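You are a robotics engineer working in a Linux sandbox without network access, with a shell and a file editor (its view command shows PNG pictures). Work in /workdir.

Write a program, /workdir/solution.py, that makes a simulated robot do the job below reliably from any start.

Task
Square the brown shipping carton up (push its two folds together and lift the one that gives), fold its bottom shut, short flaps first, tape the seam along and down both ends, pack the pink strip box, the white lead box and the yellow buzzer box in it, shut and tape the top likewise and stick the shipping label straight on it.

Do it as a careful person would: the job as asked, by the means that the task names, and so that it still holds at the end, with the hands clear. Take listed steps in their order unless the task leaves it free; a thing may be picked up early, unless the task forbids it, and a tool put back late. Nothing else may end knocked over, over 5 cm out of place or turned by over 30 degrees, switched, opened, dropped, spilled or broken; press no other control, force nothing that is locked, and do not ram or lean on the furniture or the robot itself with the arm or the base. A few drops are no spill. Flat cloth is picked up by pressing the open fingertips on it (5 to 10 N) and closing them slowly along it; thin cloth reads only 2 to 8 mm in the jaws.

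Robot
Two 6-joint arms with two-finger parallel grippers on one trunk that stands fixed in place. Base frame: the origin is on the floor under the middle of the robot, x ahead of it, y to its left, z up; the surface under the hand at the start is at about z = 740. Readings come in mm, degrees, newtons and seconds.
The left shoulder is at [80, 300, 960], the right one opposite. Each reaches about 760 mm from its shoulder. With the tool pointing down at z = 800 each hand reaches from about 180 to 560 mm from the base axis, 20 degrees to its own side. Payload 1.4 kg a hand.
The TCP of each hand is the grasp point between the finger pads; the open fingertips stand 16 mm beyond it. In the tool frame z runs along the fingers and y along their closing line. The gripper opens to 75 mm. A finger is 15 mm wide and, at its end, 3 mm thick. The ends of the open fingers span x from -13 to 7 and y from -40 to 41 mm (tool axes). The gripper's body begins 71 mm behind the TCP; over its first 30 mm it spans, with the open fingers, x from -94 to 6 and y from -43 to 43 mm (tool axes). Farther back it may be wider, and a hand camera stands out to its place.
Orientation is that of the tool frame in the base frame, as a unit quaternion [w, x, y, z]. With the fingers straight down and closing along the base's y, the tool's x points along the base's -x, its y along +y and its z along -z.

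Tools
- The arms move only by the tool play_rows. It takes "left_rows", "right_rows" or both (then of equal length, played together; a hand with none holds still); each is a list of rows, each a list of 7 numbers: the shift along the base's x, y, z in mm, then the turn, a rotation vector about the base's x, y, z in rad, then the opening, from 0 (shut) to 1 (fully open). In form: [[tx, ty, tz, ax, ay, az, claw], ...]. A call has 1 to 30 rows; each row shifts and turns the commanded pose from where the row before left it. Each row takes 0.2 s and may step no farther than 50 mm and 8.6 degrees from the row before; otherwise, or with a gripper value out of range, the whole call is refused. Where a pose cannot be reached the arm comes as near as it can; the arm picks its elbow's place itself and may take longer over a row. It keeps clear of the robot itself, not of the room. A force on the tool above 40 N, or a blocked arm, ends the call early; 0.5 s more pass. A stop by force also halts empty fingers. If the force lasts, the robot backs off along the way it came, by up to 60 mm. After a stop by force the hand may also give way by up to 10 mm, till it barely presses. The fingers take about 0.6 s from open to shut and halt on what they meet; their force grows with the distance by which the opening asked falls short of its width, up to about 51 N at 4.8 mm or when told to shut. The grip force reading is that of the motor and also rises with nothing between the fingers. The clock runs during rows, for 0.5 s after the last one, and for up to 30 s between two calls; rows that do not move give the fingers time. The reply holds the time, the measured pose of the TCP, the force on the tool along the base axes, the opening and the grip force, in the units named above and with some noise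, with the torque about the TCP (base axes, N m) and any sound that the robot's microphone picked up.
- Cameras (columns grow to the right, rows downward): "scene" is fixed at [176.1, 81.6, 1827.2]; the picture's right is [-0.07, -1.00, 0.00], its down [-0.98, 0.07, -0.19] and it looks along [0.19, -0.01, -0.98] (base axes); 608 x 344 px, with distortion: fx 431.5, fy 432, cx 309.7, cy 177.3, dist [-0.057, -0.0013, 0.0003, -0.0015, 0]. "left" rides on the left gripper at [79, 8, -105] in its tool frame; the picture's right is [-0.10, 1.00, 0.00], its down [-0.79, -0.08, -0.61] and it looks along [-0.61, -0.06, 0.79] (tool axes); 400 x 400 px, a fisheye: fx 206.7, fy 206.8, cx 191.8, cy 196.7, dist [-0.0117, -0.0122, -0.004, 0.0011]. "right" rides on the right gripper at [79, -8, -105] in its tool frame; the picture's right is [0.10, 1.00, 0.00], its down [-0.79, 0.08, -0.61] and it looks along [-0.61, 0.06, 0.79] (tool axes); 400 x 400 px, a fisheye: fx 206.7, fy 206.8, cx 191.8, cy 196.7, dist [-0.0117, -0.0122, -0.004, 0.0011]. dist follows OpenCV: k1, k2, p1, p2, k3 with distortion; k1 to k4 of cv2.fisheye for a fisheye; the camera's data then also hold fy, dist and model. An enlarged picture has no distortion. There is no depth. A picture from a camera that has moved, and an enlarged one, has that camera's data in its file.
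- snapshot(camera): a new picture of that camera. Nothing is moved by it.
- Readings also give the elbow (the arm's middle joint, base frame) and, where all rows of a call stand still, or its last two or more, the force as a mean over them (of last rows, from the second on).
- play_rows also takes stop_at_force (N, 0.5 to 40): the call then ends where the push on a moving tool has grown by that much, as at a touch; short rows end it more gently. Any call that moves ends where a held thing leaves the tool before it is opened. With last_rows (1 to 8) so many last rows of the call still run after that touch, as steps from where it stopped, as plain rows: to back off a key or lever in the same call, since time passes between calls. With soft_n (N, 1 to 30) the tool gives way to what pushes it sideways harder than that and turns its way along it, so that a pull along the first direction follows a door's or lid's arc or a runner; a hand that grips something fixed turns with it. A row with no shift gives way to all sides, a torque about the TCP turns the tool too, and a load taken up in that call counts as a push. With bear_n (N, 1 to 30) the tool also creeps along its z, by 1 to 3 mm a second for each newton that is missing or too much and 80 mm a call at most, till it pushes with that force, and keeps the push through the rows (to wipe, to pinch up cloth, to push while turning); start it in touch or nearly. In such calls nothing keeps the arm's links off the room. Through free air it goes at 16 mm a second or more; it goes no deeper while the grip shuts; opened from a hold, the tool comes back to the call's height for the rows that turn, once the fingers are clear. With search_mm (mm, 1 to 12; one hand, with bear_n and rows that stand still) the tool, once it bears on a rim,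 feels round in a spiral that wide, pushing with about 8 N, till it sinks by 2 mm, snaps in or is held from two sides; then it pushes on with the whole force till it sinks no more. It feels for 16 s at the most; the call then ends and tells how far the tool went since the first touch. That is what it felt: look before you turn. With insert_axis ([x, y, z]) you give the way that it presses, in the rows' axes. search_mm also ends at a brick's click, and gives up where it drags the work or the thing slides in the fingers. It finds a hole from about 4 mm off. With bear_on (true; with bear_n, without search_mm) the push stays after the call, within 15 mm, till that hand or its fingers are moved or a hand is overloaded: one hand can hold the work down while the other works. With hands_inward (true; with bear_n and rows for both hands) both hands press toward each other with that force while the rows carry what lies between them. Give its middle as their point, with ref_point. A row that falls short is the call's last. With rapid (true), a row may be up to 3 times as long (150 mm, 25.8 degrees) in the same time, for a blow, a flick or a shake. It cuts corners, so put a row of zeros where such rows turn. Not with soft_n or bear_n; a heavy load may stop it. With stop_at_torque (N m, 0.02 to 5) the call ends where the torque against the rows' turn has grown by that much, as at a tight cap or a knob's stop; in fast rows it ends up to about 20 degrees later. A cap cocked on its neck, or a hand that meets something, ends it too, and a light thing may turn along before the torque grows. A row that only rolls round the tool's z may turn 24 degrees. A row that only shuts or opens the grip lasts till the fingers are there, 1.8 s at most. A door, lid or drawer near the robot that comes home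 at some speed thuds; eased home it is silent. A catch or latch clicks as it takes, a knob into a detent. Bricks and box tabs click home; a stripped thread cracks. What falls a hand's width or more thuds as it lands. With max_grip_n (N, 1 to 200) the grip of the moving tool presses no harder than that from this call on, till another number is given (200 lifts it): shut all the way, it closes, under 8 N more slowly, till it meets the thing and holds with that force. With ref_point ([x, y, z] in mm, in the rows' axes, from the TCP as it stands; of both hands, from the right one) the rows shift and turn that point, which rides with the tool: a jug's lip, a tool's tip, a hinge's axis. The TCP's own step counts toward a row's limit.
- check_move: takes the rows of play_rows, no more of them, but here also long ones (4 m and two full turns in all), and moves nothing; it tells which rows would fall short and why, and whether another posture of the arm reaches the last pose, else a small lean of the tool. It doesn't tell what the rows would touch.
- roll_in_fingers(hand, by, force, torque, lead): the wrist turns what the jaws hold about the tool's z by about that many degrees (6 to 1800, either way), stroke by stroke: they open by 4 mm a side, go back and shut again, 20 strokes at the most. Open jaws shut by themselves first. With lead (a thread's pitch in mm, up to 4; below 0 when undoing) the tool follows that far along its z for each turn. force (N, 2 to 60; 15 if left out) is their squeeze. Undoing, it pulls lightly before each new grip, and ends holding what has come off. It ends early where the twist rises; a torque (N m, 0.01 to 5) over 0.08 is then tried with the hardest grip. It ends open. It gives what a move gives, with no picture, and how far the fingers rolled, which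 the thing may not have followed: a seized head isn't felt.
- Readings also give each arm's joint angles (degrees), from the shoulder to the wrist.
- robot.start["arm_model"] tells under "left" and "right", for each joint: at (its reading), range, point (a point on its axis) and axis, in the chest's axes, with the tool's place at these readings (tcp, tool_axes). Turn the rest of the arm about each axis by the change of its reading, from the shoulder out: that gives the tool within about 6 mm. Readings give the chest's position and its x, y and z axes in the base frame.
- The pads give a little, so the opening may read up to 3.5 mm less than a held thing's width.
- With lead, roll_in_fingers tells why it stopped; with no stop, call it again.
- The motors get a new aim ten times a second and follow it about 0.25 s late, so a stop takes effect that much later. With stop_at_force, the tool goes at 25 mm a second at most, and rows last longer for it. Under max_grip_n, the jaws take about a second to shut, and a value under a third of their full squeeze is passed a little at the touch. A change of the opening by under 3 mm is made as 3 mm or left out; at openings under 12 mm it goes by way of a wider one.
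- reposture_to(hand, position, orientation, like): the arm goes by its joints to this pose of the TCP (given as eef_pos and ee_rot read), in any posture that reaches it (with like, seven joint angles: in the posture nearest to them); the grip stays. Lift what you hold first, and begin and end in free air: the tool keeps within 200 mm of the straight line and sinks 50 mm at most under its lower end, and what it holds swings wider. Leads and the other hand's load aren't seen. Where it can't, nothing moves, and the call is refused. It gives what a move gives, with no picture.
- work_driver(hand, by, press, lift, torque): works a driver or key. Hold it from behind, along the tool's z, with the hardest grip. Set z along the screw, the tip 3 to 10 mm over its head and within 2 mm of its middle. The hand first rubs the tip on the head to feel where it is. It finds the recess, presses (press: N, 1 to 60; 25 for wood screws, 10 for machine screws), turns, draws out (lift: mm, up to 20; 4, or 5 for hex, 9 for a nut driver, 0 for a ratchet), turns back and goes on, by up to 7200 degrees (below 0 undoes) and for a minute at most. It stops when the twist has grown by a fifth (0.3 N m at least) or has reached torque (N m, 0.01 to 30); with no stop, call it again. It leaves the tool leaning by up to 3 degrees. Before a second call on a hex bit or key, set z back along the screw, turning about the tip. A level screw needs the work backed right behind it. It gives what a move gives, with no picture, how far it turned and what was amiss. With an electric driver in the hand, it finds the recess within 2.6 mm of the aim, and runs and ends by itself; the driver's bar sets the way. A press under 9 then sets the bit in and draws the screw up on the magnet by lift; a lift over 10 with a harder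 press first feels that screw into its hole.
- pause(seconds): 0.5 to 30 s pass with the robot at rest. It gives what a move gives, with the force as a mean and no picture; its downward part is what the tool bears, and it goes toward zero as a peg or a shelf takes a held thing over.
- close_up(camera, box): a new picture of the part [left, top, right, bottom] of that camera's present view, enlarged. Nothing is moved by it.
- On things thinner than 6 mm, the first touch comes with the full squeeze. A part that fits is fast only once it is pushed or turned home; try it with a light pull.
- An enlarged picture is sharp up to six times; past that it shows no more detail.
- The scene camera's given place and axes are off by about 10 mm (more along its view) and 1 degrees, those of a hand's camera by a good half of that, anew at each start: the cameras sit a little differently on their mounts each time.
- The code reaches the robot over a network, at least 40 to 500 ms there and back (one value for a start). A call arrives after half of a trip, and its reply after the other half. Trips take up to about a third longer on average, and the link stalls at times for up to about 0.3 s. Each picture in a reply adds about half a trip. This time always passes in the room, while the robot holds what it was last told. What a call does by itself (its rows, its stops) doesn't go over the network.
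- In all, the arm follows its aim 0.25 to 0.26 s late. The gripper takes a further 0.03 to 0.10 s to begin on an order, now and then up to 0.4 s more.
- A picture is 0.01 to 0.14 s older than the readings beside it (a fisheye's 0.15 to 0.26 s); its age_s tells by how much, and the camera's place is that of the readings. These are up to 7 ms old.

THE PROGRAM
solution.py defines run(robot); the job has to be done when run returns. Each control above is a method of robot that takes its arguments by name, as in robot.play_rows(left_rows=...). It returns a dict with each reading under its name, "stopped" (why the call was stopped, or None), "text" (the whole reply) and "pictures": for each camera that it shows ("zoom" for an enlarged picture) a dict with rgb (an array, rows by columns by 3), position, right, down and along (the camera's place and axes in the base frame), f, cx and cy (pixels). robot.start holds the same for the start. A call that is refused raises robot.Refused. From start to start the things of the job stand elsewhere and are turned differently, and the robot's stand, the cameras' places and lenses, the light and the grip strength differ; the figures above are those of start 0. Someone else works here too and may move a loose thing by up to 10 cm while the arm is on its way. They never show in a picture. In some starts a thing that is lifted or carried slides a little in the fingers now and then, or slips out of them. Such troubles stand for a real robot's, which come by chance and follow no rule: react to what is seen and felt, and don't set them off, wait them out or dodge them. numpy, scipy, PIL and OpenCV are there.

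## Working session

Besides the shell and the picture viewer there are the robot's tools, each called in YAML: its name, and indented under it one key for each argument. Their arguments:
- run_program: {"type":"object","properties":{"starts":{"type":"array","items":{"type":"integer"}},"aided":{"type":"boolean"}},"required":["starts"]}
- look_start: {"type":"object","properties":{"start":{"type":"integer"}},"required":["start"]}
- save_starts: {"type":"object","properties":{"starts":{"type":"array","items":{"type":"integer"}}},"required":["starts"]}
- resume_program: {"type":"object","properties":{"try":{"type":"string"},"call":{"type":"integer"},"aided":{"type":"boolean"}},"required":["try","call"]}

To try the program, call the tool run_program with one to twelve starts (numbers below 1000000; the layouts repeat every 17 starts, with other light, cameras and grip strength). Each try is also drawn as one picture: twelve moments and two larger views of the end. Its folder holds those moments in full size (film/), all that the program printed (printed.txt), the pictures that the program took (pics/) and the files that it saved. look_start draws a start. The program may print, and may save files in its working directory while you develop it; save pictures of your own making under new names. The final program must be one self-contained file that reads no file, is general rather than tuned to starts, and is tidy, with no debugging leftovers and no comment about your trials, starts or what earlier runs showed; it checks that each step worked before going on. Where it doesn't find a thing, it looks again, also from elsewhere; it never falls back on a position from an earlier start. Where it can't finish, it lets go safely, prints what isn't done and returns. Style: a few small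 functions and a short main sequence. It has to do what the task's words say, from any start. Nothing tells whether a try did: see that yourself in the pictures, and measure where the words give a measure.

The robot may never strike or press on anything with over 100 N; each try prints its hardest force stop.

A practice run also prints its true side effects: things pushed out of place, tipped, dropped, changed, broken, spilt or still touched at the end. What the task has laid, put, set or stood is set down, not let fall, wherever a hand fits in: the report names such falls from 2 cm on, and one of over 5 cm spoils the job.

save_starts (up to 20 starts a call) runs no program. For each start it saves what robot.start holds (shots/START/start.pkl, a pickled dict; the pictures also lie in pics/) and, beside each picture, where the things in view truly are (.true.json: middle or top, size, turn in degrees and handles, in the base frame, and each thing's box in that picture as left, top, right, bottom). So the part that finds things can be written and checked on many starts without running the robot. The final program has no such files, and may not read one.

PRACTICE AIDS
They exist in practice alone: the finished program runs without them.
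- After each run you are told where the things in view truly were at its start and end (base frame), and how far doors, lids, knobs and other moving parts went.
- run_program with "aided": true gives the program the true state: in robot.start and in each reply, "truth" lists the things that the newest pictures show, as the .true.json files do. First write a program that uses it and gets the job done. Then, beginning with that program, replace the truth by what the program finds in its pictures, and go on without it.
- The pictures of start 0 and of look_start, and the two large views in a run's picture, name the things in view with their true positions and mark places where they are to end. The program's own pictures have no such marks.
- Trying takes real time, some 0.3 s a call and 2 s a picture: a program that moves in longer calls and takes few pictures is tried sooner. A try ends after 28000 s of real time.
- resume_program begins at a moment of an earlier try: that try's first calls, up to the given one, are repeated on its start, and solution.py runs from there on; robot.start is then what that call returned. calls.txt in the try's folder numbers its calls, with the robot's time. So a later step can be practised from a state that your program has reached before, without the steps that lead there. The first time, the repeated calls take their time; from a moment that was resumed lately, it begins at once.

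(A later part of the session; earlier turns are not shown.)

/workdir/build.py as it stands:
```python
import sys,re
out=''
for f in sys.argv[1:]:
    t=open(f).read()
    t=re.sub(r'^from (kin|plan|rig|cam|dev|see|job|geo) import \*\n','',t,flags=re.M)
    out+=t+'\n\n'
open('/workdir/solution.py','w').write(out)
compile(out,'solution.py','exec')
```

View /workdir/pics/m.png

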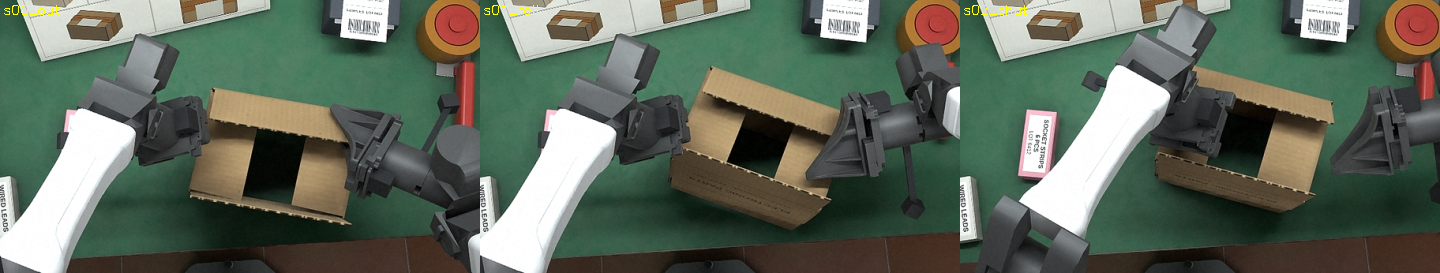

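```bash
cd /workdir; ls; wc -l src/*.py; cat b.sh show.sh; cat src/kin.py src/cam.py
```

```text
b.sh
build.py
cal3.py
cal4.py
calfit.py
calfit2.py
layouts.py
lib.py
mont.py
pics
runs
shots
show.sh
solution.py
src
start0
t1.py
t2.py
   46 src/cam.py
   92 src/dev.py
   15 src/e10.py
   18 src/e11.py
   23 src/e12.py
   16 src/e13.py
    5 src/e14.py
   11 src/e15.py
   16 src/e16.py
   13 src/e17.py
   15 src/e18.py
    8 src/e19.py
    7 src/e20.py
   20 src/e8.py
   10 src/e9.py
   39 src/exp1.py
   21 src/exp2.py
   12 src/exp3.py
   22 src/exp4.py
    2 src/exp5.py
   15 src/exp6.py
   24 src/exp7.py
   31 src/fold.py
   50 src/fold2.py
    7 src/gun.py
  117 src/kin.py
   63 src/plan.py
  191 src/rig.py
   18 src/sq.py
   19 src/stand.py
   46 src/tip.py
  992 total
cd /workdir; python3 build.py src/kin.py src/cam.py src/plan.py src/rig.py src/dev.py "$@"
#!/bin/bash
# show.sh cols width [run]
R=${3:-$(ls -d /workdir/runs/* | tail -1)}
rm -f /workdir/pics/m.png; python3 /workdir/mont.py /workdir/pics/m.png $1 $2 $R/s[0-9]*.png 2>/dev/null
cat $R/log.txt
import numpy as np
import cv2
from scipy.optimize import least_squares
from scipy.spatial.transform import Rotation

X, Y, Z = np.eye(3)
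SIDE = {'left': 1, 'right': -1}
DOWN = np.diag([-1.0, 1.0, -1.0])
JOINT_LOW = np.array([-140, -88, 16, -88, -88, -118.0])
JOINT_HIGH = np.array([140, 118, 175, 88, 88, 118.0])
WRIST_IN_TOOL = np.array([-44.0, 0.0, -166.3])
UPPER_ARM, FOREARM, FOREARM_BEND, WRIST_LINK = 264.0, 252.25, np.radians(13.77), 74.0


def vec(*values):
    return np.array(values, float)


def unit(v):
    return np.asarray(v, float) / np.linalg.norm(v)


def turn(axis, degrees):
    """Rotation matrix about an axis."""
    return cv2.Rodrigues(unit(axis) * np.radians(degrees))[0]


def rotvec(R):
    return Rotation.from_matrix(R).as_rotvec()


def pose(p=(0, 0, 0), R=np.eye(3)):
    T = np.eye(4)
    T[:3, :3], T[:3, 3] = R, p
    return T


def inv(T):
    return pose(-T[:3, :3].T @ T[:3, 3], T[:3, :3].T)


def apply(T, points):
    return np.asarray(points, float) @ T[:3, :3].T + T[:3, 3]


def shifted(T, by):
    return pose(T[:3, 3] + by, T[:3, :3])


def about(point, axis, degrees):
    """Motion that turns about a line through a point."""
    R = turn(axis, degrees)
    return pose(point - R @ point, R)


def axes(z, x=None, y=None):
    """Tool orientation from the finger direction z and roughly one more axis."""
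    z = unit(z)
    y = unit(np.cross(z, x)) if y is None else unit(y - z * np.dot(y, z))
    return np.column_stack([np.cross(y, z), y, z])


def blend(A, B, s):
    R = cv2.Rodrigues(s * rotvec(B[:3, :3] @ A[:3, :3].T))[0] @ A[:3, :3]
    return pose(A[:3, 3] + s * (B[:3, 3] - A[:3, 3]), R)


def gap(A, B):
    """Distance in mm and angle in degrees between two poses."""
    return np.linalg.norm(A[:3, 3] - B[:3, 3]), np.degrees(np.linalg.norm(rotvec(B[:3, :3] @ A[:3, :3].T)))


def arm_base(hand):
    return vec(60, 300 * SIDE[hand], 960)


def chain(hand, q):
    """Tool pose, joint points and joint axes for the joint angles q (degrees)."""
    slew = turn(Z, q[0])
    out, across = slew @ X, slew @ Y
    lean = np.radians([q[1], q[1] + q[2], q[1] + q[2] + q[3]]) - [0, FOREARM_BEND, 0]
    points = [arm_base(hand), arm_base(hand) + 20 * out]
    for length, a in zip((UPPER_ARM, FOREARM, WRIST_LINK), lean):
        points.append(points[-1] + length * (np.sin(a) * out + np.cos(a) * Z))
    pitched = slew @ turn(Y, q[1] + q[2] + q[3] - 180)
    R = pitched @ turn(X, q[4]) @ DOWN @ turn(Z, q[5])
    T = pose(points[-1] - R @ WRIST_IN_TOOL, R)
    return T, np.array(points + points[-1:]), np.array([Z, across, across, across, pitched @ X, R[:, 2]])


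def joints_for(hand, T):
    """Joint angles (degrees) of a tool pose, and how many degrees they keep from their ends."""
    R = T[:3, :3]
    wrist = apply(T, WRIST_IN_TOOL) - arm_base(hand)
    slew = np.arctan2(wrist[1], wrist[0])
    out, across = vec(np.cos(slew), np.sin(slew), 0), vec(-np.sin(slew), np.cos(slew), 0)
    swing = np.arcsin(np.clip(R[:, 2] @ across, -1, 1))
    pitch = np.arctan2(R[:, 2] @ out, R[2, 2]) % (2 * np.pi)
    r, z = wrist @ out - 20 - WRIST_LINK * np.sin(pitch), wrist[2] - WRIST_LINK * np.cos(pitch)
    c = (r * r + z * z - UPPER_ARM ** 2 - FOREARM ** 2) / (2 * UPPER_ARM * FOREARM)
    bend = np.arccos(np.clip(c, -1, 1))
    shoulder = np.arctan2(r, z) - np.arctan2(FOREARM * np.sin(bend), UPPER_ARM + FOREARM * np.cos(bend))
    elbow = bend + FOREARM_BEND
    hinge = -np.cos(pitch) * out + np.sin(pitch) * Z
    roll = np.arctan2(hinge @ R[:, 1], -hinge @ R[:, 0])
    q = np.degrees([slew, shoulder, elbow, pitch - shoulder - elbow, swing, roll])
    return q, min((q - JOINT_LOW).min(), (JOINT_HIGH - q).min()) - 100 * max(0.0, c - 1)


def read_pose(reply, hand):
    w, x, y, z = reply[hand + '_ee_rot']
    return pose(reply[hand + '_eef_pos'], Rotation.from_quat([x, y, z, w]).as_matrix())


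def read_joints(reply, hand):
    a, s = reply[hand + '_joint angles'], SIDE[hand]
    return vec(-s * a[0], a[1], a[3], a[4], s * (a[5] - 90), -s * a[6])
from kin import *


class View:
    """A picture with its lens and its pose T (camera to base frame)."""

    def __init__(self, picture):
        self.rgb = np.ascontiguousarray(picture['rgb'])
        u, _, vt = np.linalg.svd(np.column_stack([picture[k] for k in ('right', 'down', 'along')]))
        self.T = pose(picture['position'], u @ vt)
        self.f = vec(picture['f'], picture.get('fy', picture['f']))
        self.c = vec(picture['cx'], picture['cy'])
        self.model, self.dist = picture.get('model'), np.asarray(picture.get('dist', []), float)

    def project(self, points, T=None):
        """Pixels of points in the base frame; nan where the lens cannot see them."""
        p = apply(inv(self.T if T is None else T), points)
        side = np.maximum(np.hypot(p[..., 0], p[..., 1]), 1e-9)
        angle, k = np.arctan2(side, p[..., 2]), self.dist
        if self.model == 'fisheye':
            a = angle ** 2
            r = angle * (1 + a * (k[0] + a * (k[1] + a * (k[2] + a * k[3]))))
            xy = p[..., :2] * np.where(angle < 1.25, r / side, np.nan)[..., None]
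        else:
            xy = p[..., :2] / np.where(angle < 1.05, p[..., 2], np.nan)[..., None]
            if len(k):
                x, y = xy[..., 0], xy[..., 1]
                a = x * x + y * y
                g = 1 + a * (k[0] + a * (k[1] + a * k[4]))
                xy = np.stack([x * g + 2 * k[2] * x * y + k[3] * (a + 2 * x * x),
                               y * g + 2 * k[3] * x * y + k[2] * (a + 2 * y * y)], -1)
        return xy * self.f + self.c

    def rays(self, pixels):
        """Unit directions in the base frame through these pixels."""
        px = np.asarray(pixels, float).reshape(-1, 1, 2)
        K = np.array([[self.f[0], 0, self.c[0]], [0, self.f[1], self.c[1]], [0, 0, 1]])
        undo = cv2.fisheye.undistortPoints if self.model == 'fisheye' else cv2.undistortPoints
        xy = undo(px, K, self.dist if len(self.dist) else np.zeros(5)).reshape(-1, 2)
        d = np.column_stack([xy, np.ones(len(xy))]) @ self.T[:3, :3].T
        return d / np.linalg.norm(d, axis=1, keepdims=True)

    def on_level(self, pixels, z):
        """Where the rays through these pixels meet the height z."""
        d = self.rays(pixels)
        return self.T[:3, 3] + d * ((z - self.T[2, 3]) / d[:, 2])[:, None]
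```

```bash
cd /workdir; cat src/plan.py src/rig.py src/dev.py
```

```text
from kin import *

TABLE = 740.0
FIXED = [(pose((0, 0, TABLE - 200)), (2000, 2000, 200)), (pose((0, 0, 672)), (160, 430, 200)),
         (pose((60, 300, 900)), (62, 62, 85)), (pose((60, -300, 900)), (62, 62, 85))]


def balls(hand, q, width, held=()):
    """Spheres (x, y, z, radius) that cover the hand, the forearm and what the hand holds."""
    T, points, _ = chain(hand, q)
    finger = [(-3, 2, 9, 8), (-7, 6, -12, 13), (-10, 12, -38, 17), (-38, 10, -45, 15), (-10, 24, -72, 20), (-72, 16, -72, 20)]
    own = [(x, s * (y + width / 2), z, r) for x, y, z, r in finger for s in (1, -1)]
    own += [(-20, 0, -98, 36), (-66, 0, -98, 34), (79, 8 * SIDE[hand], -105, 22), (38, 0, -118, 14), (-44, 0, -135, 36)]
    own = np.array(own + list(held), float)
    own[:, :3] = apply(T, own[:, :3])
    arm = [np.r_[points[4], 40]] + [np.r_[points[3] + s * (points[2] - points[3]), 40] for s in (0, 0.25, 0.5, 0.75, 1)]
    return np.vstack([own, arm])


def clearance(spheres, blocks, others=None):
    """Least distance of spheres from blocks (pose, half sizes) and from other spheres."""
    least = np.inf
    for T, half in blocks:
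        d = np.abs((spheres[:, :3] - T[:3, 3]) @ T[:3, :3]) - half
        least = min(least, (np.linalg.norm(d.clip(0), axis=1) + d.max(1).clip(None, 0) - spheres[:, 3]).min())
    if others is not None:
        apart = np.linalg.norm(spheres[:, None, :3] - others[:, :3], axis=2) - spheres[:, 3:] - others[:, 3]
        least = min(least, apart.min() - 10)
    return least


def plan_path(start, goal, shape, room, want=22.0):
    """Joint angles from start to goal that keep shape(q) clear by room(spheres), with as few bends as needed."""
    ends = [(shape(q), room(shape(q))) for q in (start, goal)]

    def steps(a, b):
        return np.linspace(a, b, int(np.abs(b - a).max() / 3) + 2)[1:]

    def slack(way, floor):
        least = 0.0
        for q in way[np.argsort(np.arange(len(way)) * 0.618 % 1)]:
            s = shape(q)
            need = min([want] + [free - 2 + 0.12 * np.abs(s - end).max() for end, free in ends])
            least = min(least, room(s) - need)
            if least <= floor:
                break
        return least
    random = np.random.default_rng(0)
    high = vec((start[0] + goal[0]) / 2, -5, 80, 50, 0, (start[5] + goal[5]) / 2)
    best, score = None, -np.inf
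    for k in range(500):
        shares = [(), (0.5,), (0.15, 0.85)][min(k, 1 + k % 2)]
        lift, wide = random.uniform(0, min(1, 0.15 + k / 60)), min(35, 4 + k / 6)
        vias = [start + s * (goal - start) for s in shares]
        vias = [np.clip(q + lift * (high - q) + random.normal(0, wide, 6) * (1, .6, .8, 1, 1, 1), JOINT_LOW + 6, JOINT_HIGH - 6) for q in vias]
        corners = [start] + vias + [goal]
        way = np.vstack([steps(a, b) for a, b in zip(corners, corners[1:])])
        free = slack(way, score)
        if free > score:
            best, score = way, free
        if score >= 0:
            break
    return best, score
from kin import *
from cam import *
from plan import *

JOINT_LAG = vec(0.3, 1.0, 0.9, 0.7, 0.9, 0.6)
JOINT_GIVE = vec(0.06, 0.085, 0.11, 0.5, 0.5, 0.5)
JOINT_SPRING = np.radians(vec(80, 80, 80, 10, 10, 10))
TIP = vec(-3, 0, 16)


def weight_torques(hand, q):
    """Rough torque (N m) of the arm's own weight about each joint."""
    T, points, directions = chain(hand, q)
    masses = vec(1.3, 0.9, 0.45, 0.35, 0.55, 0.1)
    places = np.vstack([(points[1:4] + points[2:5]) / 2, apply(T, [(-44, 0, -150), (-44, 0, -90), (70, 0, -110)])])
    first = [0, 0, 1, 2, 3, 4]
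    moments = np.array([masses[k:] @ (places[k:] - points[j]) for j, k in enumerate(first)])
    return 0.00981 * (moments[:, 0] * directions[:, 1] - moments[:, 1] * directions[:, 0])


class Arm:
    """One arm: its calibration, its aim, the push it keeps up and what was last commanded."""

    def __init__(self, hand, reply):
        self.hand = hand
        self.offset, self.mount = np.zeros(6), np.eye(4)
        self.claw = min(1.0, reply[hand + '_grip_width'] / 75)
        self.point, self.weight, self.weight_at, self.held = TIP, 0.0, np.zeros(3), ()
        self.read(reply)
        self.rest_here(reply)

    def rest_here(self, reply):
        """At the start and after a stop, the commanded pose is the measured one."""
        self.sent = read_pose(reply, self.hand)
        self.push, self.lead, self.trim = np.zeros(3), np.zeros(6), np.zeros(6)
        self.aim = self.at()

    def read(self, reply):
        self.q = read_joints(reply, self.hand)
        self.width, self.force = reply[self.hand + '_grip_width'], np.array(reply[self.hand + '_wrist_force'])

    def error(self, q):
        return self.offset + JOINT_GIVE * weight_torques(self.hand, q)

    def strain(self):
        """Degrees by which the joints trail their command beyond friction."""
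        trail = joints_for(self.hand, self.sent)[0] - self.q
        return trail - np.clip(trail, -JOINT_LAG, JOINT_LAG)

    def at(self):
        """Where the tool truly is."""
        return chain(self.hand, self.q + self.error(self.q) - JOINT_GIVE * JOINT_SPRING * self.strain())[0]

    def motor_joints(self, T):
        q = joints_for(self.hand, T)[0]
        return q - self.error(q)

    def margin(self, T):
        q, free = joints_for(self.hand, T)
        q = q - self.offset
        return min((q - JOINT_LOW).min(), (JOINT_HIGH - q).min()) + min(0.0, free + 2)

    def effort(self, q, push):
        """Extra joint angles that make the tool push with this force and bear its load."""
        T, points, directions = chain(self.hand, q)
        moments = np.cross(apply(T, self.point) - points, push) + np.cross(apply(T, self.weight_at) - points, self.weight * Z)
        return (moments * directions).sum(1) / 1000 * (1 / JOINT_SPRING + JOINT_GIVE)

    def command(self, T, push):
        """The pose to command, led a little so that joint friction does not leave the tool behind."""
        q = self.motor_joints(T)
        self.lead = np.clip(self.lead + np.clip(4 * (q - self.motor_joints(self.aim)), -1.2, 1.2), -JOINT_LAG, JOINT_LAG)
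        self.aim, self.push = T, push
        return self.pose_for(q + self.lead + self.trim + self.effort(q, push))

    def pose_for(self, q):
        return chain(self.hand, np.clip(q, JOINT_LOW + 0.7, JOINT_HIGH - 0.7))[0]

    def row(self, T):
        step = np.r_[T[:3, 3] - self.sent[:3, 3], rotvec(T[:3, :3] @ self.sent[:3, :3].T), self.claw]
        self.sent = T
        return step.tolist()


class Rig:
    def __init__(self, robot):
        self.robot, self.reply = robot, robot.start
        self.arms = {hand: Arm(hand, robot.start) for hand in SIDE}
        self.blocks = {}

    def send(self, commands, **options):
        """Play commanded poses, one a row; steps that are too long for a row are split."""
        fine = {h: [self.arms[h].sent] for h in commands}
        for goals in zip(*commands.values()):
            starts = [poses[-1] for poses in fine.values()]
            parts = int(max(max(gap(a, b) / vec(48, 8.3)) for a, b in zip(starts, goals))) + 1
            for poses, a, b in zip(fine.values(), starts, goals):
                poses += [blend(a, b, (k + 1) / parts) for k in range(parts)]
        for i in range(1, len(poses), 30):
            rows = {h + '_rows': [self.arms[h].row(T) for T in fine[h][i:i + 30]] for h in fine}
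            self.reply = self.robot.play_rows(**rows, **options)
            for arm in self.arms.values():
                arm.read(self.reply)
            if self.reply['stopped'] or 'out of reach' in self.reply['text']:
                log('STOP', self.reply['stopped'] or [l for l in self.reply['text'].split('\n') if 'reach' in l])
                for h in SIDE if self.reply['stopped'] else fine:
                    self.arms[h].rest_here(self.reply)
                return False
        return True

    def move(self, paths, claw=None, push=None, speed=100.0, spin=25.0, rest=0, **options):
        """Both hands pass their poses together, at mm and degrees a second at most, and build up a push."""
        size = max(len(p) if isinstance(p, list) else 1 for p in paths.values())

        def spread(first, values):
            values = [first] + (values if isinstance(values, list) else [values])
            return values + values[-1:] * (size + 1 - len(values))
        pushes = {h: spread(self.arms[h].push, (push or {}).get(h, self.arms[h].push)) for h in paths}
        paths = {h: spread(self.arms[h].aim, p) for h, p in paths.items()}
        seconds = [max(max(*(gap(paths[h][k], paths[h][k + 1]) / vec(speed, spin)),
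                           np.linalg.norm(pushes[h][k + 1] - pushes[h][k]) / 20, 1e-4) for h in paths) for k in range(size)]
        clock = np.r_[0, np.cumsum(seconds)]
        marks = np.interp(np.linspace(0, clock[-1], int(np.ceil(clock[-1] / 0.2)) + 1)[1:], clock, np.arange(size + 1))
        marks = [(min(int(m), size - 1), m - min(int(m), size - 1)) for m in list(marks) + [size] * rest]
        commands = {}
        for h, p in paths.items():
            arm, f = self.arms[h], pushes[h]
            arm.claw = (claw or {}).get(h, arm.claw)
            poses = [blend(p[k], p[k + 1], s) for k, s in marks]
            worst = min(poses, key=arm.margin)
            if arm.margin(worst) < 0:
                log('UNREACHABLE', h, worst[:3, 3], joints_for(h, worst))
            commands[h] = [arm.command(T, f[k] + s * (f[k + 1] - f[k])) for T, (k, s) in zip(poses, marks)]
        return self.send(commands, **options)

    def swing(self, goals, claw=None):
        """A move through free air, straight in the joints."""
        ends = {h: (joints_for(h, self.arms[h].aim)[0], joints_for(h, T)[0]) for h, T in goals.items()}
        paths = {h: [chain(h, a + (b - a) * s)[0] for s in np.linspace(0, 1, 9)[1:]] for h, (a, b) in ends.items()}
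        return self.move(paths, claw, speed=170, spin=32)

    def room(self, hand, skip=()):
        """A function that tells how far spheres of this arm keep from everything known."""
        other = self.arms['left' if hand == 'right' else 'right']
        others = balls(other.hand, joints_for(other.hand, other.aim)[0], other.width, other.held)
        blocks = FIXED + [b for name, b in self.blocks.items() if name not in skip]
        return lambda spheres: clearance(spheres, blocks, others)

    def travel(self, hand, goal, claw=None, speed=170, spin=35):
        """A planned move through free air."""
        arm = self.arms[hand]
        width = max(arm.width, 75 * (claw or 0))
        way, free = plan_path(joints_for(hand, arm.aim)[0], joints_for(hand, goal)[0], lambda q: balls(hand, q, width, arm.held), self.room(hand))
        if free < 0:
            log('TIGHT', hand, free, goal[:3, 3])
        return self.move({hand: [chain(hand, q)[0] for q in way]}, None if claw is None else {hand: claw}, speed=speed, spin=spin)

    def settle(self, *hands, within=2.0, tries=3):
        """Small corrections in free air until the tools are at their aims."""
        for _ in range(tries):
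            commands = {}
            for h in hands:
                arm = self.arms[h]
                if np.linalg.norm(apply(arm.at(), arm.point) - apply(arm.aim, arm.point)) > within:
                    goal = arm.motor_joints(arm.aim)
                    held = arm.trim + arm.effort(goal, arm.push)
                    miss, pull = goal - arm.q, joints_for(h, arm.sent)[0] - held - arm.q
                    way = np.sign(miss)
                    lead = way * np.clip(way * pull, 0.7 * JOINT_LAG, 3 * JOINT_LAG)
                    arm.lead = np.where(np.abs(miss) > 0.15, lead, pull - miss)
                    commands[h] = [arm.pose_for(goal + arm.lead + held)]
            if not commands:
                break
            self.send(commands)

    def grip(self, claw, **options):
        for h, opening in claw.items():
            self.arms[h].claw = opening
        return self.send({h: [self.arms[h].sent] for h in claw}, **options)

    def look(self, camera, box=None):
        if box is None:
            view = View(self.robot.snapshot(camera=camera)['pictures'][camera])
        else:
            view = View(self.robot.close_up(camera=camera, box=[int(b) for b in box])['pictures']['zoom'])
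        view.camera, view.given = camera, view.T
        if camera in self.arms:
            arm = self.arms[camera]
            view.q = arm.q
            view.T = arm.at() @ inv(chain(camera, arm.q)[0]) @ view.given @ arm.mount
        return view
import pickle, os, time
np.set_printoptions(precision=1,suppress=True,linewidth=200)
_logf=open('log.txt','w')
def log(*a): print(*a,file=_logf,flush=True)
def status(rig,tag='',hands=SIDE):
    for h in hands:
        a=rig.arms[h]; T=a.at()
        log(tag,'t%.0f'%rig.reply['time'],h[0],'at',T[:3,3],'err',T[:3,3]-a.aim[:3,3],'%.1fdeg'%gap(T,a.aim)[1],'F',a.force,'w',a.width)
SHOTS=[]
def shot(rig,tag,camera='scene',at=None,size=200):
    box=None
    if at is not None:
        v=View(rig.robot.start['pictures'][camera]) if camera=='scene' and 'scene' in rig.robot.start.get('pictures',{}) else rig.look(camera)
        c=v.project(vec(*at)); r=size*v.f[0]/np.linalg.norm(vec(*at)-v.T[:3,3]); H,W=v.rgb.shape[:2]; a=W/H
        box=[max(0,c[0]-r*a),max(0,c[1]-r),min(W,c[0]+r*a),min(H,c[1]+r)]
    v=rig.look(camera,box); cv2.imwrite('s%02d_%s.png'%(len(SHOTS),tag),v.rgb[:,:,::-1]); v.tag=tag; SHOTS.append(v)
    pickle.dump([s.__dict__ for s in SHOTS],open('shots.pkl','wb'))
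    return v
def cal0(rig):
    rig.arms['left'].offset=vec(-0.5,-0.8,-0.38,-3.0,-0.65,0.13); rig.arms['right'].offset=vec(-0.5,-0.7,-0.1,2.8,0.25,0.76)
    for a in rig.arms.values(): a.aim=a.at()
def truth(rig,cam='scene',say=True,r=None):
    r=r or rig.robot.snapshot(camera=cam); T={t['name'].replace('brown shipping carton','c').strip():t for t in r['truth']}
    if say: log('   T:',' '.join('%s=%.0f'%(''.join(w[0] for w in n.split()[1:]) if not n.startswith('c b') else 'K'+''.join(w[0] for w in n.split()[2:]),t['now']) for n,t in sorted(T.items()) if 'now' in t), {n:(t.get('centre',t.get('top')),t['yaw'],t.get('tilt')) for n,t in T.items() if n in ('c','c inside')})
    return T
def tool(p,z,x=None,y=None,point=TIP):
    R=axes(z,x=x,y=y); return pose(np.asarray(p,float)-R@point,R)
def jac(h,q,point=(0,0,0)):
    T,P,ax=chain(h,q); return np.cross(ax,apply(T,point)-P)/1000, ax
def torques(rig,h):
    a=rig.arms[h]; Jv,Jw=jac(h,a.q); tau=Jv@a.force+Jw@np.array(rig.reply[h+'_torque'])
    log('     ',h[0],'dq',a.q-joints_for(h,a.sent)[0],'tau',np.array2string(tau,precision=2))
def brief(rig,cam='scene'):
    T=truth(rig,cam,False); c=T.get('c',{}); w=[T[n]['now'] for n in ('c left wall','c right wall') if n in T]
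    log('     wall',w,c.get('centre'),c.get('yaw'),c.get('tilt'),'back',T.get('c back wall',{}).get('centre')); return T
def flat_frame(T):
    t=T['c inside']; R=turn(Z,t['yaw']); return pose(vec(*t['top'][:2],740)+44.5*R[:,1],R)
class Counted:
    """Counts calls, so that a stage can be resumed."""
    def __init__(s,robot,n=0): s.__dict__.update(_r=robot,n=n,start=robot.start,Refused=robot.Refused)
    def __getattr__(s,k):
        f=getattr(s._r,k)
        def g(**a):
            s.n+=1; return f(**a)
        return g
def save(rig,name,**extra):
    arms={h:a.__dict__ for h,a in rig.arms.items()}
    pickle.dump((rig.robot.n,arms,extra),open('ck_%s.pkl'%name,'wb')); log('CHECKPOINT',name,'call',rig.robot.n)
def begin(robot,ck=None):
    rig=Rig(Counted(robot))
    if ck is None: return rig,{}
    n,arms,extra=pickle.load(open('/workdir/runs/%s.pkl'%ck,'rb')); rig.robot.n=n
    for h in arms: rig.arms[h].__dict__.update(arms[h])
    return rig,extra
def ang(rig,tag='',cam='scene'):
    T=truth(rig,cam,False); k={'left':'l','right':'r','front':'f','back':'b'}
    s=' '.join('%s%s=%.0f'%(k[n.split()[1]],n.split()[2][0].upper(),t['now']) for n,t in sorted(T.items()) if 'now' in t and (abs(t['now'])>1) and n!='c back wall')
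    c=T.get('c',{}); log('  ',tag,s,c.get('centre',''),c.get('yaw',''),c.get('tilt','')); return T
HAND_PTS=np.array([(0,40,16),(0,-40,16),(-94,43,-71),(-94,-43,-71),(0,75,-71),(0,-75,-71),(-94,43,-101),(-94,-43,-101),(100,0,-95),(100,0,-125),(-44,0,-166),(-80,0,-166)],float)
def can(rig,h,poses):
    prev=rig.arms[h].sent; rows=[]
    for B in poses: rows.append(np.r_[B[:3,3]-prev[:3,3],rotvec(B[:3,:3]@prev[:3,:3].T),1].tolist()); prev=B
    return rig.robot.check_move(**{h+'_rows':rows})['text']
def cparts(th):
    c,s=np.cos(np.radians(th)),np.sin(np.radians(th)); P={}
    for n,p,h in (('front',(-75*c,-75*s-2),50.5),('back',(75*c,75*s+2),50.5),('left',(-110-2*s,2*c),46.5),('right',(110+2*s,-2*c),46.5)):
        P['c %s wall'%n if n!='front' else 'c']=('centre',vec(p[0],0,p[1]))
        P['c %s bottom flap'%n]=('pivot',vec(p[0],-h,p[1])); P['c %s top flap'%n]=('pivot',vec(p[0],h,p[1]))
    return P
def ctruth(rig,tag='',say=True):
    """true carton frame (centre; u, v, w), wall angle, things"""
    T={}
    for c in ('scene','left','right'):
        T.update(truth(rig,c,False))
        if sum(k.startswith('c ') for k in T)>=7: break
    th=next((T[k]['now'] if k!='c back wall' else 180-T[k]['now'] for k in ('c left wall','c right wall','c back wall') if k in T),90)
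    P=cparts(th); ks=[k for k in P if k in T]; A=[P[k][1] for k in ks]; B=[vec(*T[k][P[k][0]]) for k in ks]; a,b=np.mean(A,0),np.mean(B,0)
    A=[p-a for p in A]; B=[p-b for p in B]
    for k in ks:
        if 'flap' in k and k.split()[1] in('front','back'):
            A.append(X*60*(1 if k in('c back bottom flap','c front top flap') else -1)); B.append(60*vec(*T[k]['axis']))
    R=Rotation.align_vectors(np.array(B),np.array(A))[0].as_matrix(); K=pose(b-R@a,R)
    if say:
        s=' '.join('%s%s=%.0f'%(n.split()[1][0],n.split()[2][0].upper(),t['now']) for n,t in sorted(T.items()) if 'flap' in n and abs(t['now'])>1)
        log('  ',tag,'th=%.0f'%th,s,'| c',K[:3,3],'yaw %.1f'%np.degrees(np.arctan2(R[1,0],R[0,0])),'uz %.2f'%R[2,0],'v',np.array2string(R[:,1],precision=2),[(n,t) for n,t in T.items() if 'tape' in n and 'gun' not in n] or '')
    note(rig,K,th,T); return K,th,T
def note(rig,K,th,T):
    c,s=np.cos(np.radians(th)),np.sin(np.radians(th)); hv=128
    rig.blocks['carton']=(K,(114+75*abs(c),hv,75*s+4))
    for k,t in T.items():
        if 'box' in k or 'feeder' in k: rig.blocks[k]=(pose(t['centre'],turn(Z,t['yaw'])),vec(*t.get('size',(120,118,75)))/2)
    rig.blocks.setdefault('leaflet',(pose((760,100,900)),(130,260,170)))
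```

```bash
cd /workdir; cat src/fold2.py src/e20.py src/e18.py src/sq.py src/stand.py src/gun.py
```

```text
def mouth(K,z=918):
    u=unit(K[:3,0]*(1,1,0)); u=u*np.sign(-u[1]); return pose((K[0,3],K[1,3],z),np.column_stack([u,np.cross(Z,u),Z]))
def end_tool(S,side,p,b,lean=0,finger=0):
    """Tool entering the mouth from one end, jaws across the seam, fingertips at p."""
    b=np.radians(b); R=turn(X,lean)@axes(vec(-side*np.sin(b),0,-np.cos(b)),x=vec(side,0,-1))
    return S@pose(vec(*p)-R@TIP-turn(X,lean)@Y*finger,R)
def both(f): return {h:f(-SIDE[h]) for h in SIDE}
SHORT=[(150,40,52,26,15,0),(105,40,52,26,15,4),(85,40,50,26,15,5),(70,38,44,28,15,4),(60,22,24,32,8,3),(56,8,-3,38,3,3),(60,0,-27,42,0,3)]
def short(rig,h,S):
    s=-SIDE[h]; P=[end_tool(S,s,(s*u,w,z),b,lean) for u,w,z,b,lean,f in SHORT]
    F=[-f*(s*S[:3,0]*np.cos(a)+Z*np.sin(a)) for (*_,f),a in zip(SHORT,np.radians([0,0,10,35,65,90,105]))]
    rig.move({h:P[0]},{h:0},{h:0*Z}); rig.settle(h)
    rig.move({h:P[1:4]},push={h:F[1:4]},speed=20); ctruth(rig,'short')
    rig.move({h:P[4:]},push={h:F[4:]},speed=30); ctruth(rig,'short'); status(rig,'short',[h])
    rig.move({h:[end_tool(S,s,p,42) for p in ((s*75,0,25),(s*150,10,70))]},push={h:0*Z},speed=70); ctruth(rig,'short free')
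def fork(rig,S):
    L,R=rig.arms['left'],rig.arms['right']; u=S[:3,0]; b=52
    t=lambda p:end_tool(S,1,p,b)
    rig.move({'right':[t((150,60,70)),t((125,70,45))]},{'right':50/75}); rig.settle('right')
    rig.move({'right':[t((70,72,32)),t((56,74,5))]},push={'right':[0*Z,-2*Z]},speed=50); rig.settle('right'); rig.grip({'right':12/75}); ctruth(rig,'fork')
    unpinch(rig,'left',S)
    rig.move({'left':[end_tool(S,-1,p,45) for p in ((-150,-20,70),(-65,-25,40),(-58,-25,0))]},{'left':0},{'left':[0*Z,0*Z,-2.5*Z]},speed=60); ctruth(rig,'pressed')
    P=R.aim; pivot=apply(S,(0,72,-2))
    rig.move({'right':[about(pivot,u,a)@P for a in (12,25)]},spin=12); rig.grip({'right':0})
    rig.move({'right':[about(pivot,u,a)@P for a in (42,60)]},spin=12); ctruth(rig,'roll'); status(rig,'roll',['right'])
def back(rig,S):
    L,R=rig.arms['left'],rig.arms['right']; u=S[:3,0]; t=lambda p:end_tool(S,-1,p,30)
    rig.move({'left':[t((-70,-30,40)),t((-60,-15,65)),t((-50,27,55))]},push={'left':0*Z}); rig.settle('left')
    rig.move({'left':t((-50,25,34))},push={'left':-4*Z},speed=30); ctruth(rig,'touch'); status(rig,'touch')
    rig.grip({'right':14/75}); P=R.aim
    rig.move({'right':[shifted(P,-P[:3,2]*d+u*d*.2) for d in (30,95)],'left':[t((-50,24,28)),t((-50,22,6))]},push={'right':0*Z,'left':[-5*Z,-9*Z]},speed=40); ctruth(rig,'out'); status(rig,'out'); shot(rig,'out',at=(380,0,900),size=200)
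def front(rig,S):
    L,R=rig.arms['left'],rig.arms['right']; u=S[:3,0]; t=lambda p:end_tool(S,1,p,66)
    rig.swing({'right':t((140,-77,72))},{'right':45/75}); rig.settle('right'); rig.move({'right':t((76,-77,46))},speed=60); rig.settle('right'); rig.grip({'right':0}); ctruth(rig,'pinch')
    P=R.aim; pivot=apply(S,(0,-77,0))
    rig.move({'right':[about(pivot,u,-a)@P for a in (10,20,30,40,50,58)]},push={'right':-2*Z},spin=10); ctruth(rig,'roll'); status(rig,'roll'); shot(rig,'roll',at=(380,0,900),size=200)
def press(rig,S):
    L,R=rig.arms['left'],rig.arms['right']; u=S[:3,0]; t=lambda p:end_tool(S,-1,p,30)
    rig.move({'left':[t((-55,26,35)),t((-70,20,70))]},push={'left':0*Z}); ctruth(rig,'free')
    rig.move({'left':t((-72,0,66))},{'left':56/75}); rig.settle('left'); rig.move({'left':t((-72,0,38))},push={'left':-7*Z},speed=30); ctruth(rig,'touch'); status(rig,'touch')
    rig.grip({'right':20/75}); P=R.aim; Q=about(P[:3,3],u,14)@P
    rig.move({'right':[shifted(blend(P,Q,d/60),-P[:3,2]*d) for d in (30,60)],'left':[t((-72,0,34)),t((-72,0,28))]},push={'right':0*Z,'left':-8*Z},speed=40); ctruth(rig,'out')
    rig.move({'left':t((-72,0,7))},{'left':40/75},{'left':-12*Z},speed=30); ctruth(rig,'shut'); status(rig,'shut'); shot(rig,'shut',at=(380,0,900),size=200)
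def pinch(rig,h,S,b=42):
    s=-SIDE[h]; t=lambda p:end_tool(S,s,p,b)
    rig.move({h:[t((s*150,40,80)),t((s*105,77,95))]},{h:60/75}); rig.settle(h); rig.move({h:t((s*52,77,42))},speed=60); rig.settle(h); rig.grip({h:0})
    rig.move({h:rig.arms[h].aim},push={h:-2*Z}); status(rig,'pinch',[h])
def unpinch(rig,h,S,b=42):
    s=-SIDE[h]; t=lambda p:end_tool(S,s,p,b)
    rig.grip({h:60/75}); rig.move({h:[t((s*85,77,70)),t((s*125,72,85)),t((s*160,50,80))]},push={h:0*Z})
def run(robot):
    rig,ex=begin(robot,'056_start0/ck_short2'); S=ex['S']; L=rig.arms['left']; A=L.aim
    rig.move({'left':[shifted(A,8*Z),shifted(A,8*Z+62*Y),shifted(A,62*Y)]},speed=50); K,th,T=ctruth(rig,'moved'); S=mouth(K)
    fork(rig,S); K,th,T=ctruth(rig,'rolled'); S=mouth(K); save(rig,'rolled',S=S)
    back(rig,S); K,th,T=ctruth(rig); S=mouth(K); save(rig,'back',S=S)
    front(rig,S); K,th,T=ctruth(rig); S=mouth(K); save(rig,'front',S=S)
    press(rig,S); save(rig,'shut',S=S)
def run(robot):
    rig,ex=begin(robot,'047_start0/ck_held'); L,R=rig.arms['left'],rig.arms['right']; S,th=ex['S'],ex['th']
    lt=lambda p:end_tool(S,-1,p,48,finger=38); u=S[:3,0]
    def wall(t,d=100,o=10,h=-20):
        t=np.radians(t); return (-110-d*np.cos(t)-o*np.sin(t),75-d*np.sin(t)+o*np.cos(t),h)
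    rig.travel('left',lt(wall(th,o=60,h=40)),1)
    rig.move({'left':lt(wall(th,o=35))}); rig.settle('left')
    rig.move({'left':[lt(wall(t)) for t in np.linspace(th,122,12)],'right':shifted(R.aim,-9*Z)},push={'left':[3*u]*12},speed=60); ctruth(rig,'pushed')
    rig.move({'left':lt((-185,10,10))},push={'left':0*u},speed=70); ctruth(rig,'rest')
    short(rig,'left',S); save(rig,'short1',S=S)
    K,th,T=ctruth(rig,'later')
    if T['c left bottom flap']['now']<45: return
    pinch(rig,'left',S); unpinch(rig,'right',S); K,th,T=ctruth(rig,'handed'); S=mouth(K)
    short(rig,'right',S); K,th,T=ctruth(rig,'later'); S=mouth(K); save(rig,'short2',S=S)
    close_longs(rig,S); save(rig,'shut',S=S)
def square0(rig):
    cal0(rig); L,R=rig.arms['left'],rig.arms['right']
    C=pose((392,86,740),turn(Z,-87)); u,v=C[:3,0],C[:3,1]
    P=lambda a,z:apply(C,(a,0,z))
    G=12
    l=lambda a,z,k=0.7:tool(P(a,z),-Z+k*u,x=-v); r=lambda a,z,k=0.58:tool(P(a,z),-Z-k*u,x=-v,point=TIP+(0,G/2+3,0))
    rig.move({'left':l(-122,60,0),'right':r(380,60)},claw={'left':0,'right':G/75})
    rig.move({'left':l(-122,3,0),'right':r(380,15)},speed=60); rig.settle('left','right')
    rig.move({'left':l(-25,0,0)},speed=30); rig.move({'left':l(-35,3,0)},speed=30)
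    C=flat_frame(truth(rig)); u,v=C[:3,0],C[:3,1]
    rig.move({'left':l(-120,4),'right':r(272,12)},speed=60); rig.settle('left','right')
    rig.move({'left':l(-118,0),'right':r(268,5)},speed=30)
    rig.move({'left':l(-113,0),'right':r(258,5)},speed=30); status(rig,'touch')
    rig.move({'left':l(-113,0),'right':r(258,7)},push={'left':18*u-3*Z,'right':-18*u},speed=30)
    for th,F in ((7,18),(12,16),(18,13),(25,10),(45,7),(70,5),(86,4)):
        a=np.radians(th); k=0.58+th/90*0.3
        rig.move({'left':l(-114,0),'right':r(110+150*np.cos(a),4+150*np.sin(a),k)},push={'left':F*u-3*Z,'right':-F*(u*np.cos(a*.4)+Z*np.sin(a*.3))},speed=40)
    ang(rig,'squared'); return C
def stand0(rig,K,th,S,g=28,b=38,up=-50):
    L,R=rig.arms['left'],rig.arms['right']; u,v=K[:3,0],K[:3,1]
    B=K@pose(cparts(th)['c back wall'][1]); edge=apply(B,(up,-127.5,0)); far=apply(K,cparts(th)['c'][1]+(0,127.5,-2))
    gg,bb=np.radians([g,b]); f=v*np.cos(gg)-Z*np.sin(gg); n=v*np.sin(gg)+Z*np.cos(gg)
    Rt=axes(f*np.cos(bb)+u*np.sin(bb),x=-u)
    P=lambda tilt,off,deep=22:pose(apply(about(far,u,-tilt),edge)+f*deep+n*off,Rt)
    rig.move({'left':shifted(L.aim,-35*u+15*Z)},push={'left':0*Z}); rig.move({'left':shifted(L.aim,-10*u+60*Z)})
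    rig.travel('left',shifted(P(0,8,-30),-25*u),60/75); rig.settle('left')
    rig.move({'left':[shifted(P(0,10,0),-12*u),P(0,22)]},speed=50); rig.settle('left'); status(rig,'under',['left']); ctruth(rig,'under')
    rig.move({'left':P(1,11)},claw={'left':26/75},speed=60); ctruth(rig,'26')
    goals={'left':[P(8,6),P(16,2),P(24,0)],'right':[shifted(R.aim,30*u+40*Z),shifted(R.aim,70*u+50*Z)]}
    if not rig.move(goals,claw={'left':0},push={'right':0*Z},speed=160): rig.move({h:p[-1] for h,p in goals.items()},claw={'left':0})
    ctruth(rig,'0'); status(rig,'shut'); shot(rig,'shut',at=(380,0,880),size=200)
    rig.move({'right':shifted(R.aim,90*u-40*v-20*Z),'left':shifted(L.aim,25*Z)}); ctruth(rig,'free')
    A=L.aim; Bq=S@pose((up,77,77-22+8),axes((np.sin(bb),0,-np.cos(bb)),x=-X))
    rig.move({'left':[shifted(blend(A,Bq,s),Z*48*np.sin(np.pi*s)) for s in np.linspace(0,1,7)[1:]]}); rig.settle('left'); ctruth(rig,'hang'); status(rig,'hang',['left'])
def hold_back(rig,S,lift=0):
    t=lambda p:end_tool(S,1,p,40)
    rig.travel('right',t((105,77,100+lift)),50/75); rig.settle('right'); rig.move({'right':t((52,77,42+lift))},speed=60); rig.settle('right'); rig.grip({'right':0}); status(rig,'back',['right'])
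ROLLER=vec(141.5,-50.5,0)
def gun_grip(t=25,x=-58,z=-6):
    t=np.radians(t); return tool((x,-17,z),(np.sin(t),0,-np.cos(t)),x=-X,point=np.zeros(3))
def gun_at(p,s,a):
    """Gun frame with the roller's middle at p, travel s, lean a."""
    a=np.radians(a); xg=-np.cos(a)*Z+np.sin(a)*s; yg=-np.sin(a)*Z-np.cos(a)*s
    R=np.column_stack([xg,yg,np.cross(xg,yg)]); return pose(p-R@ROLLER,R)
```

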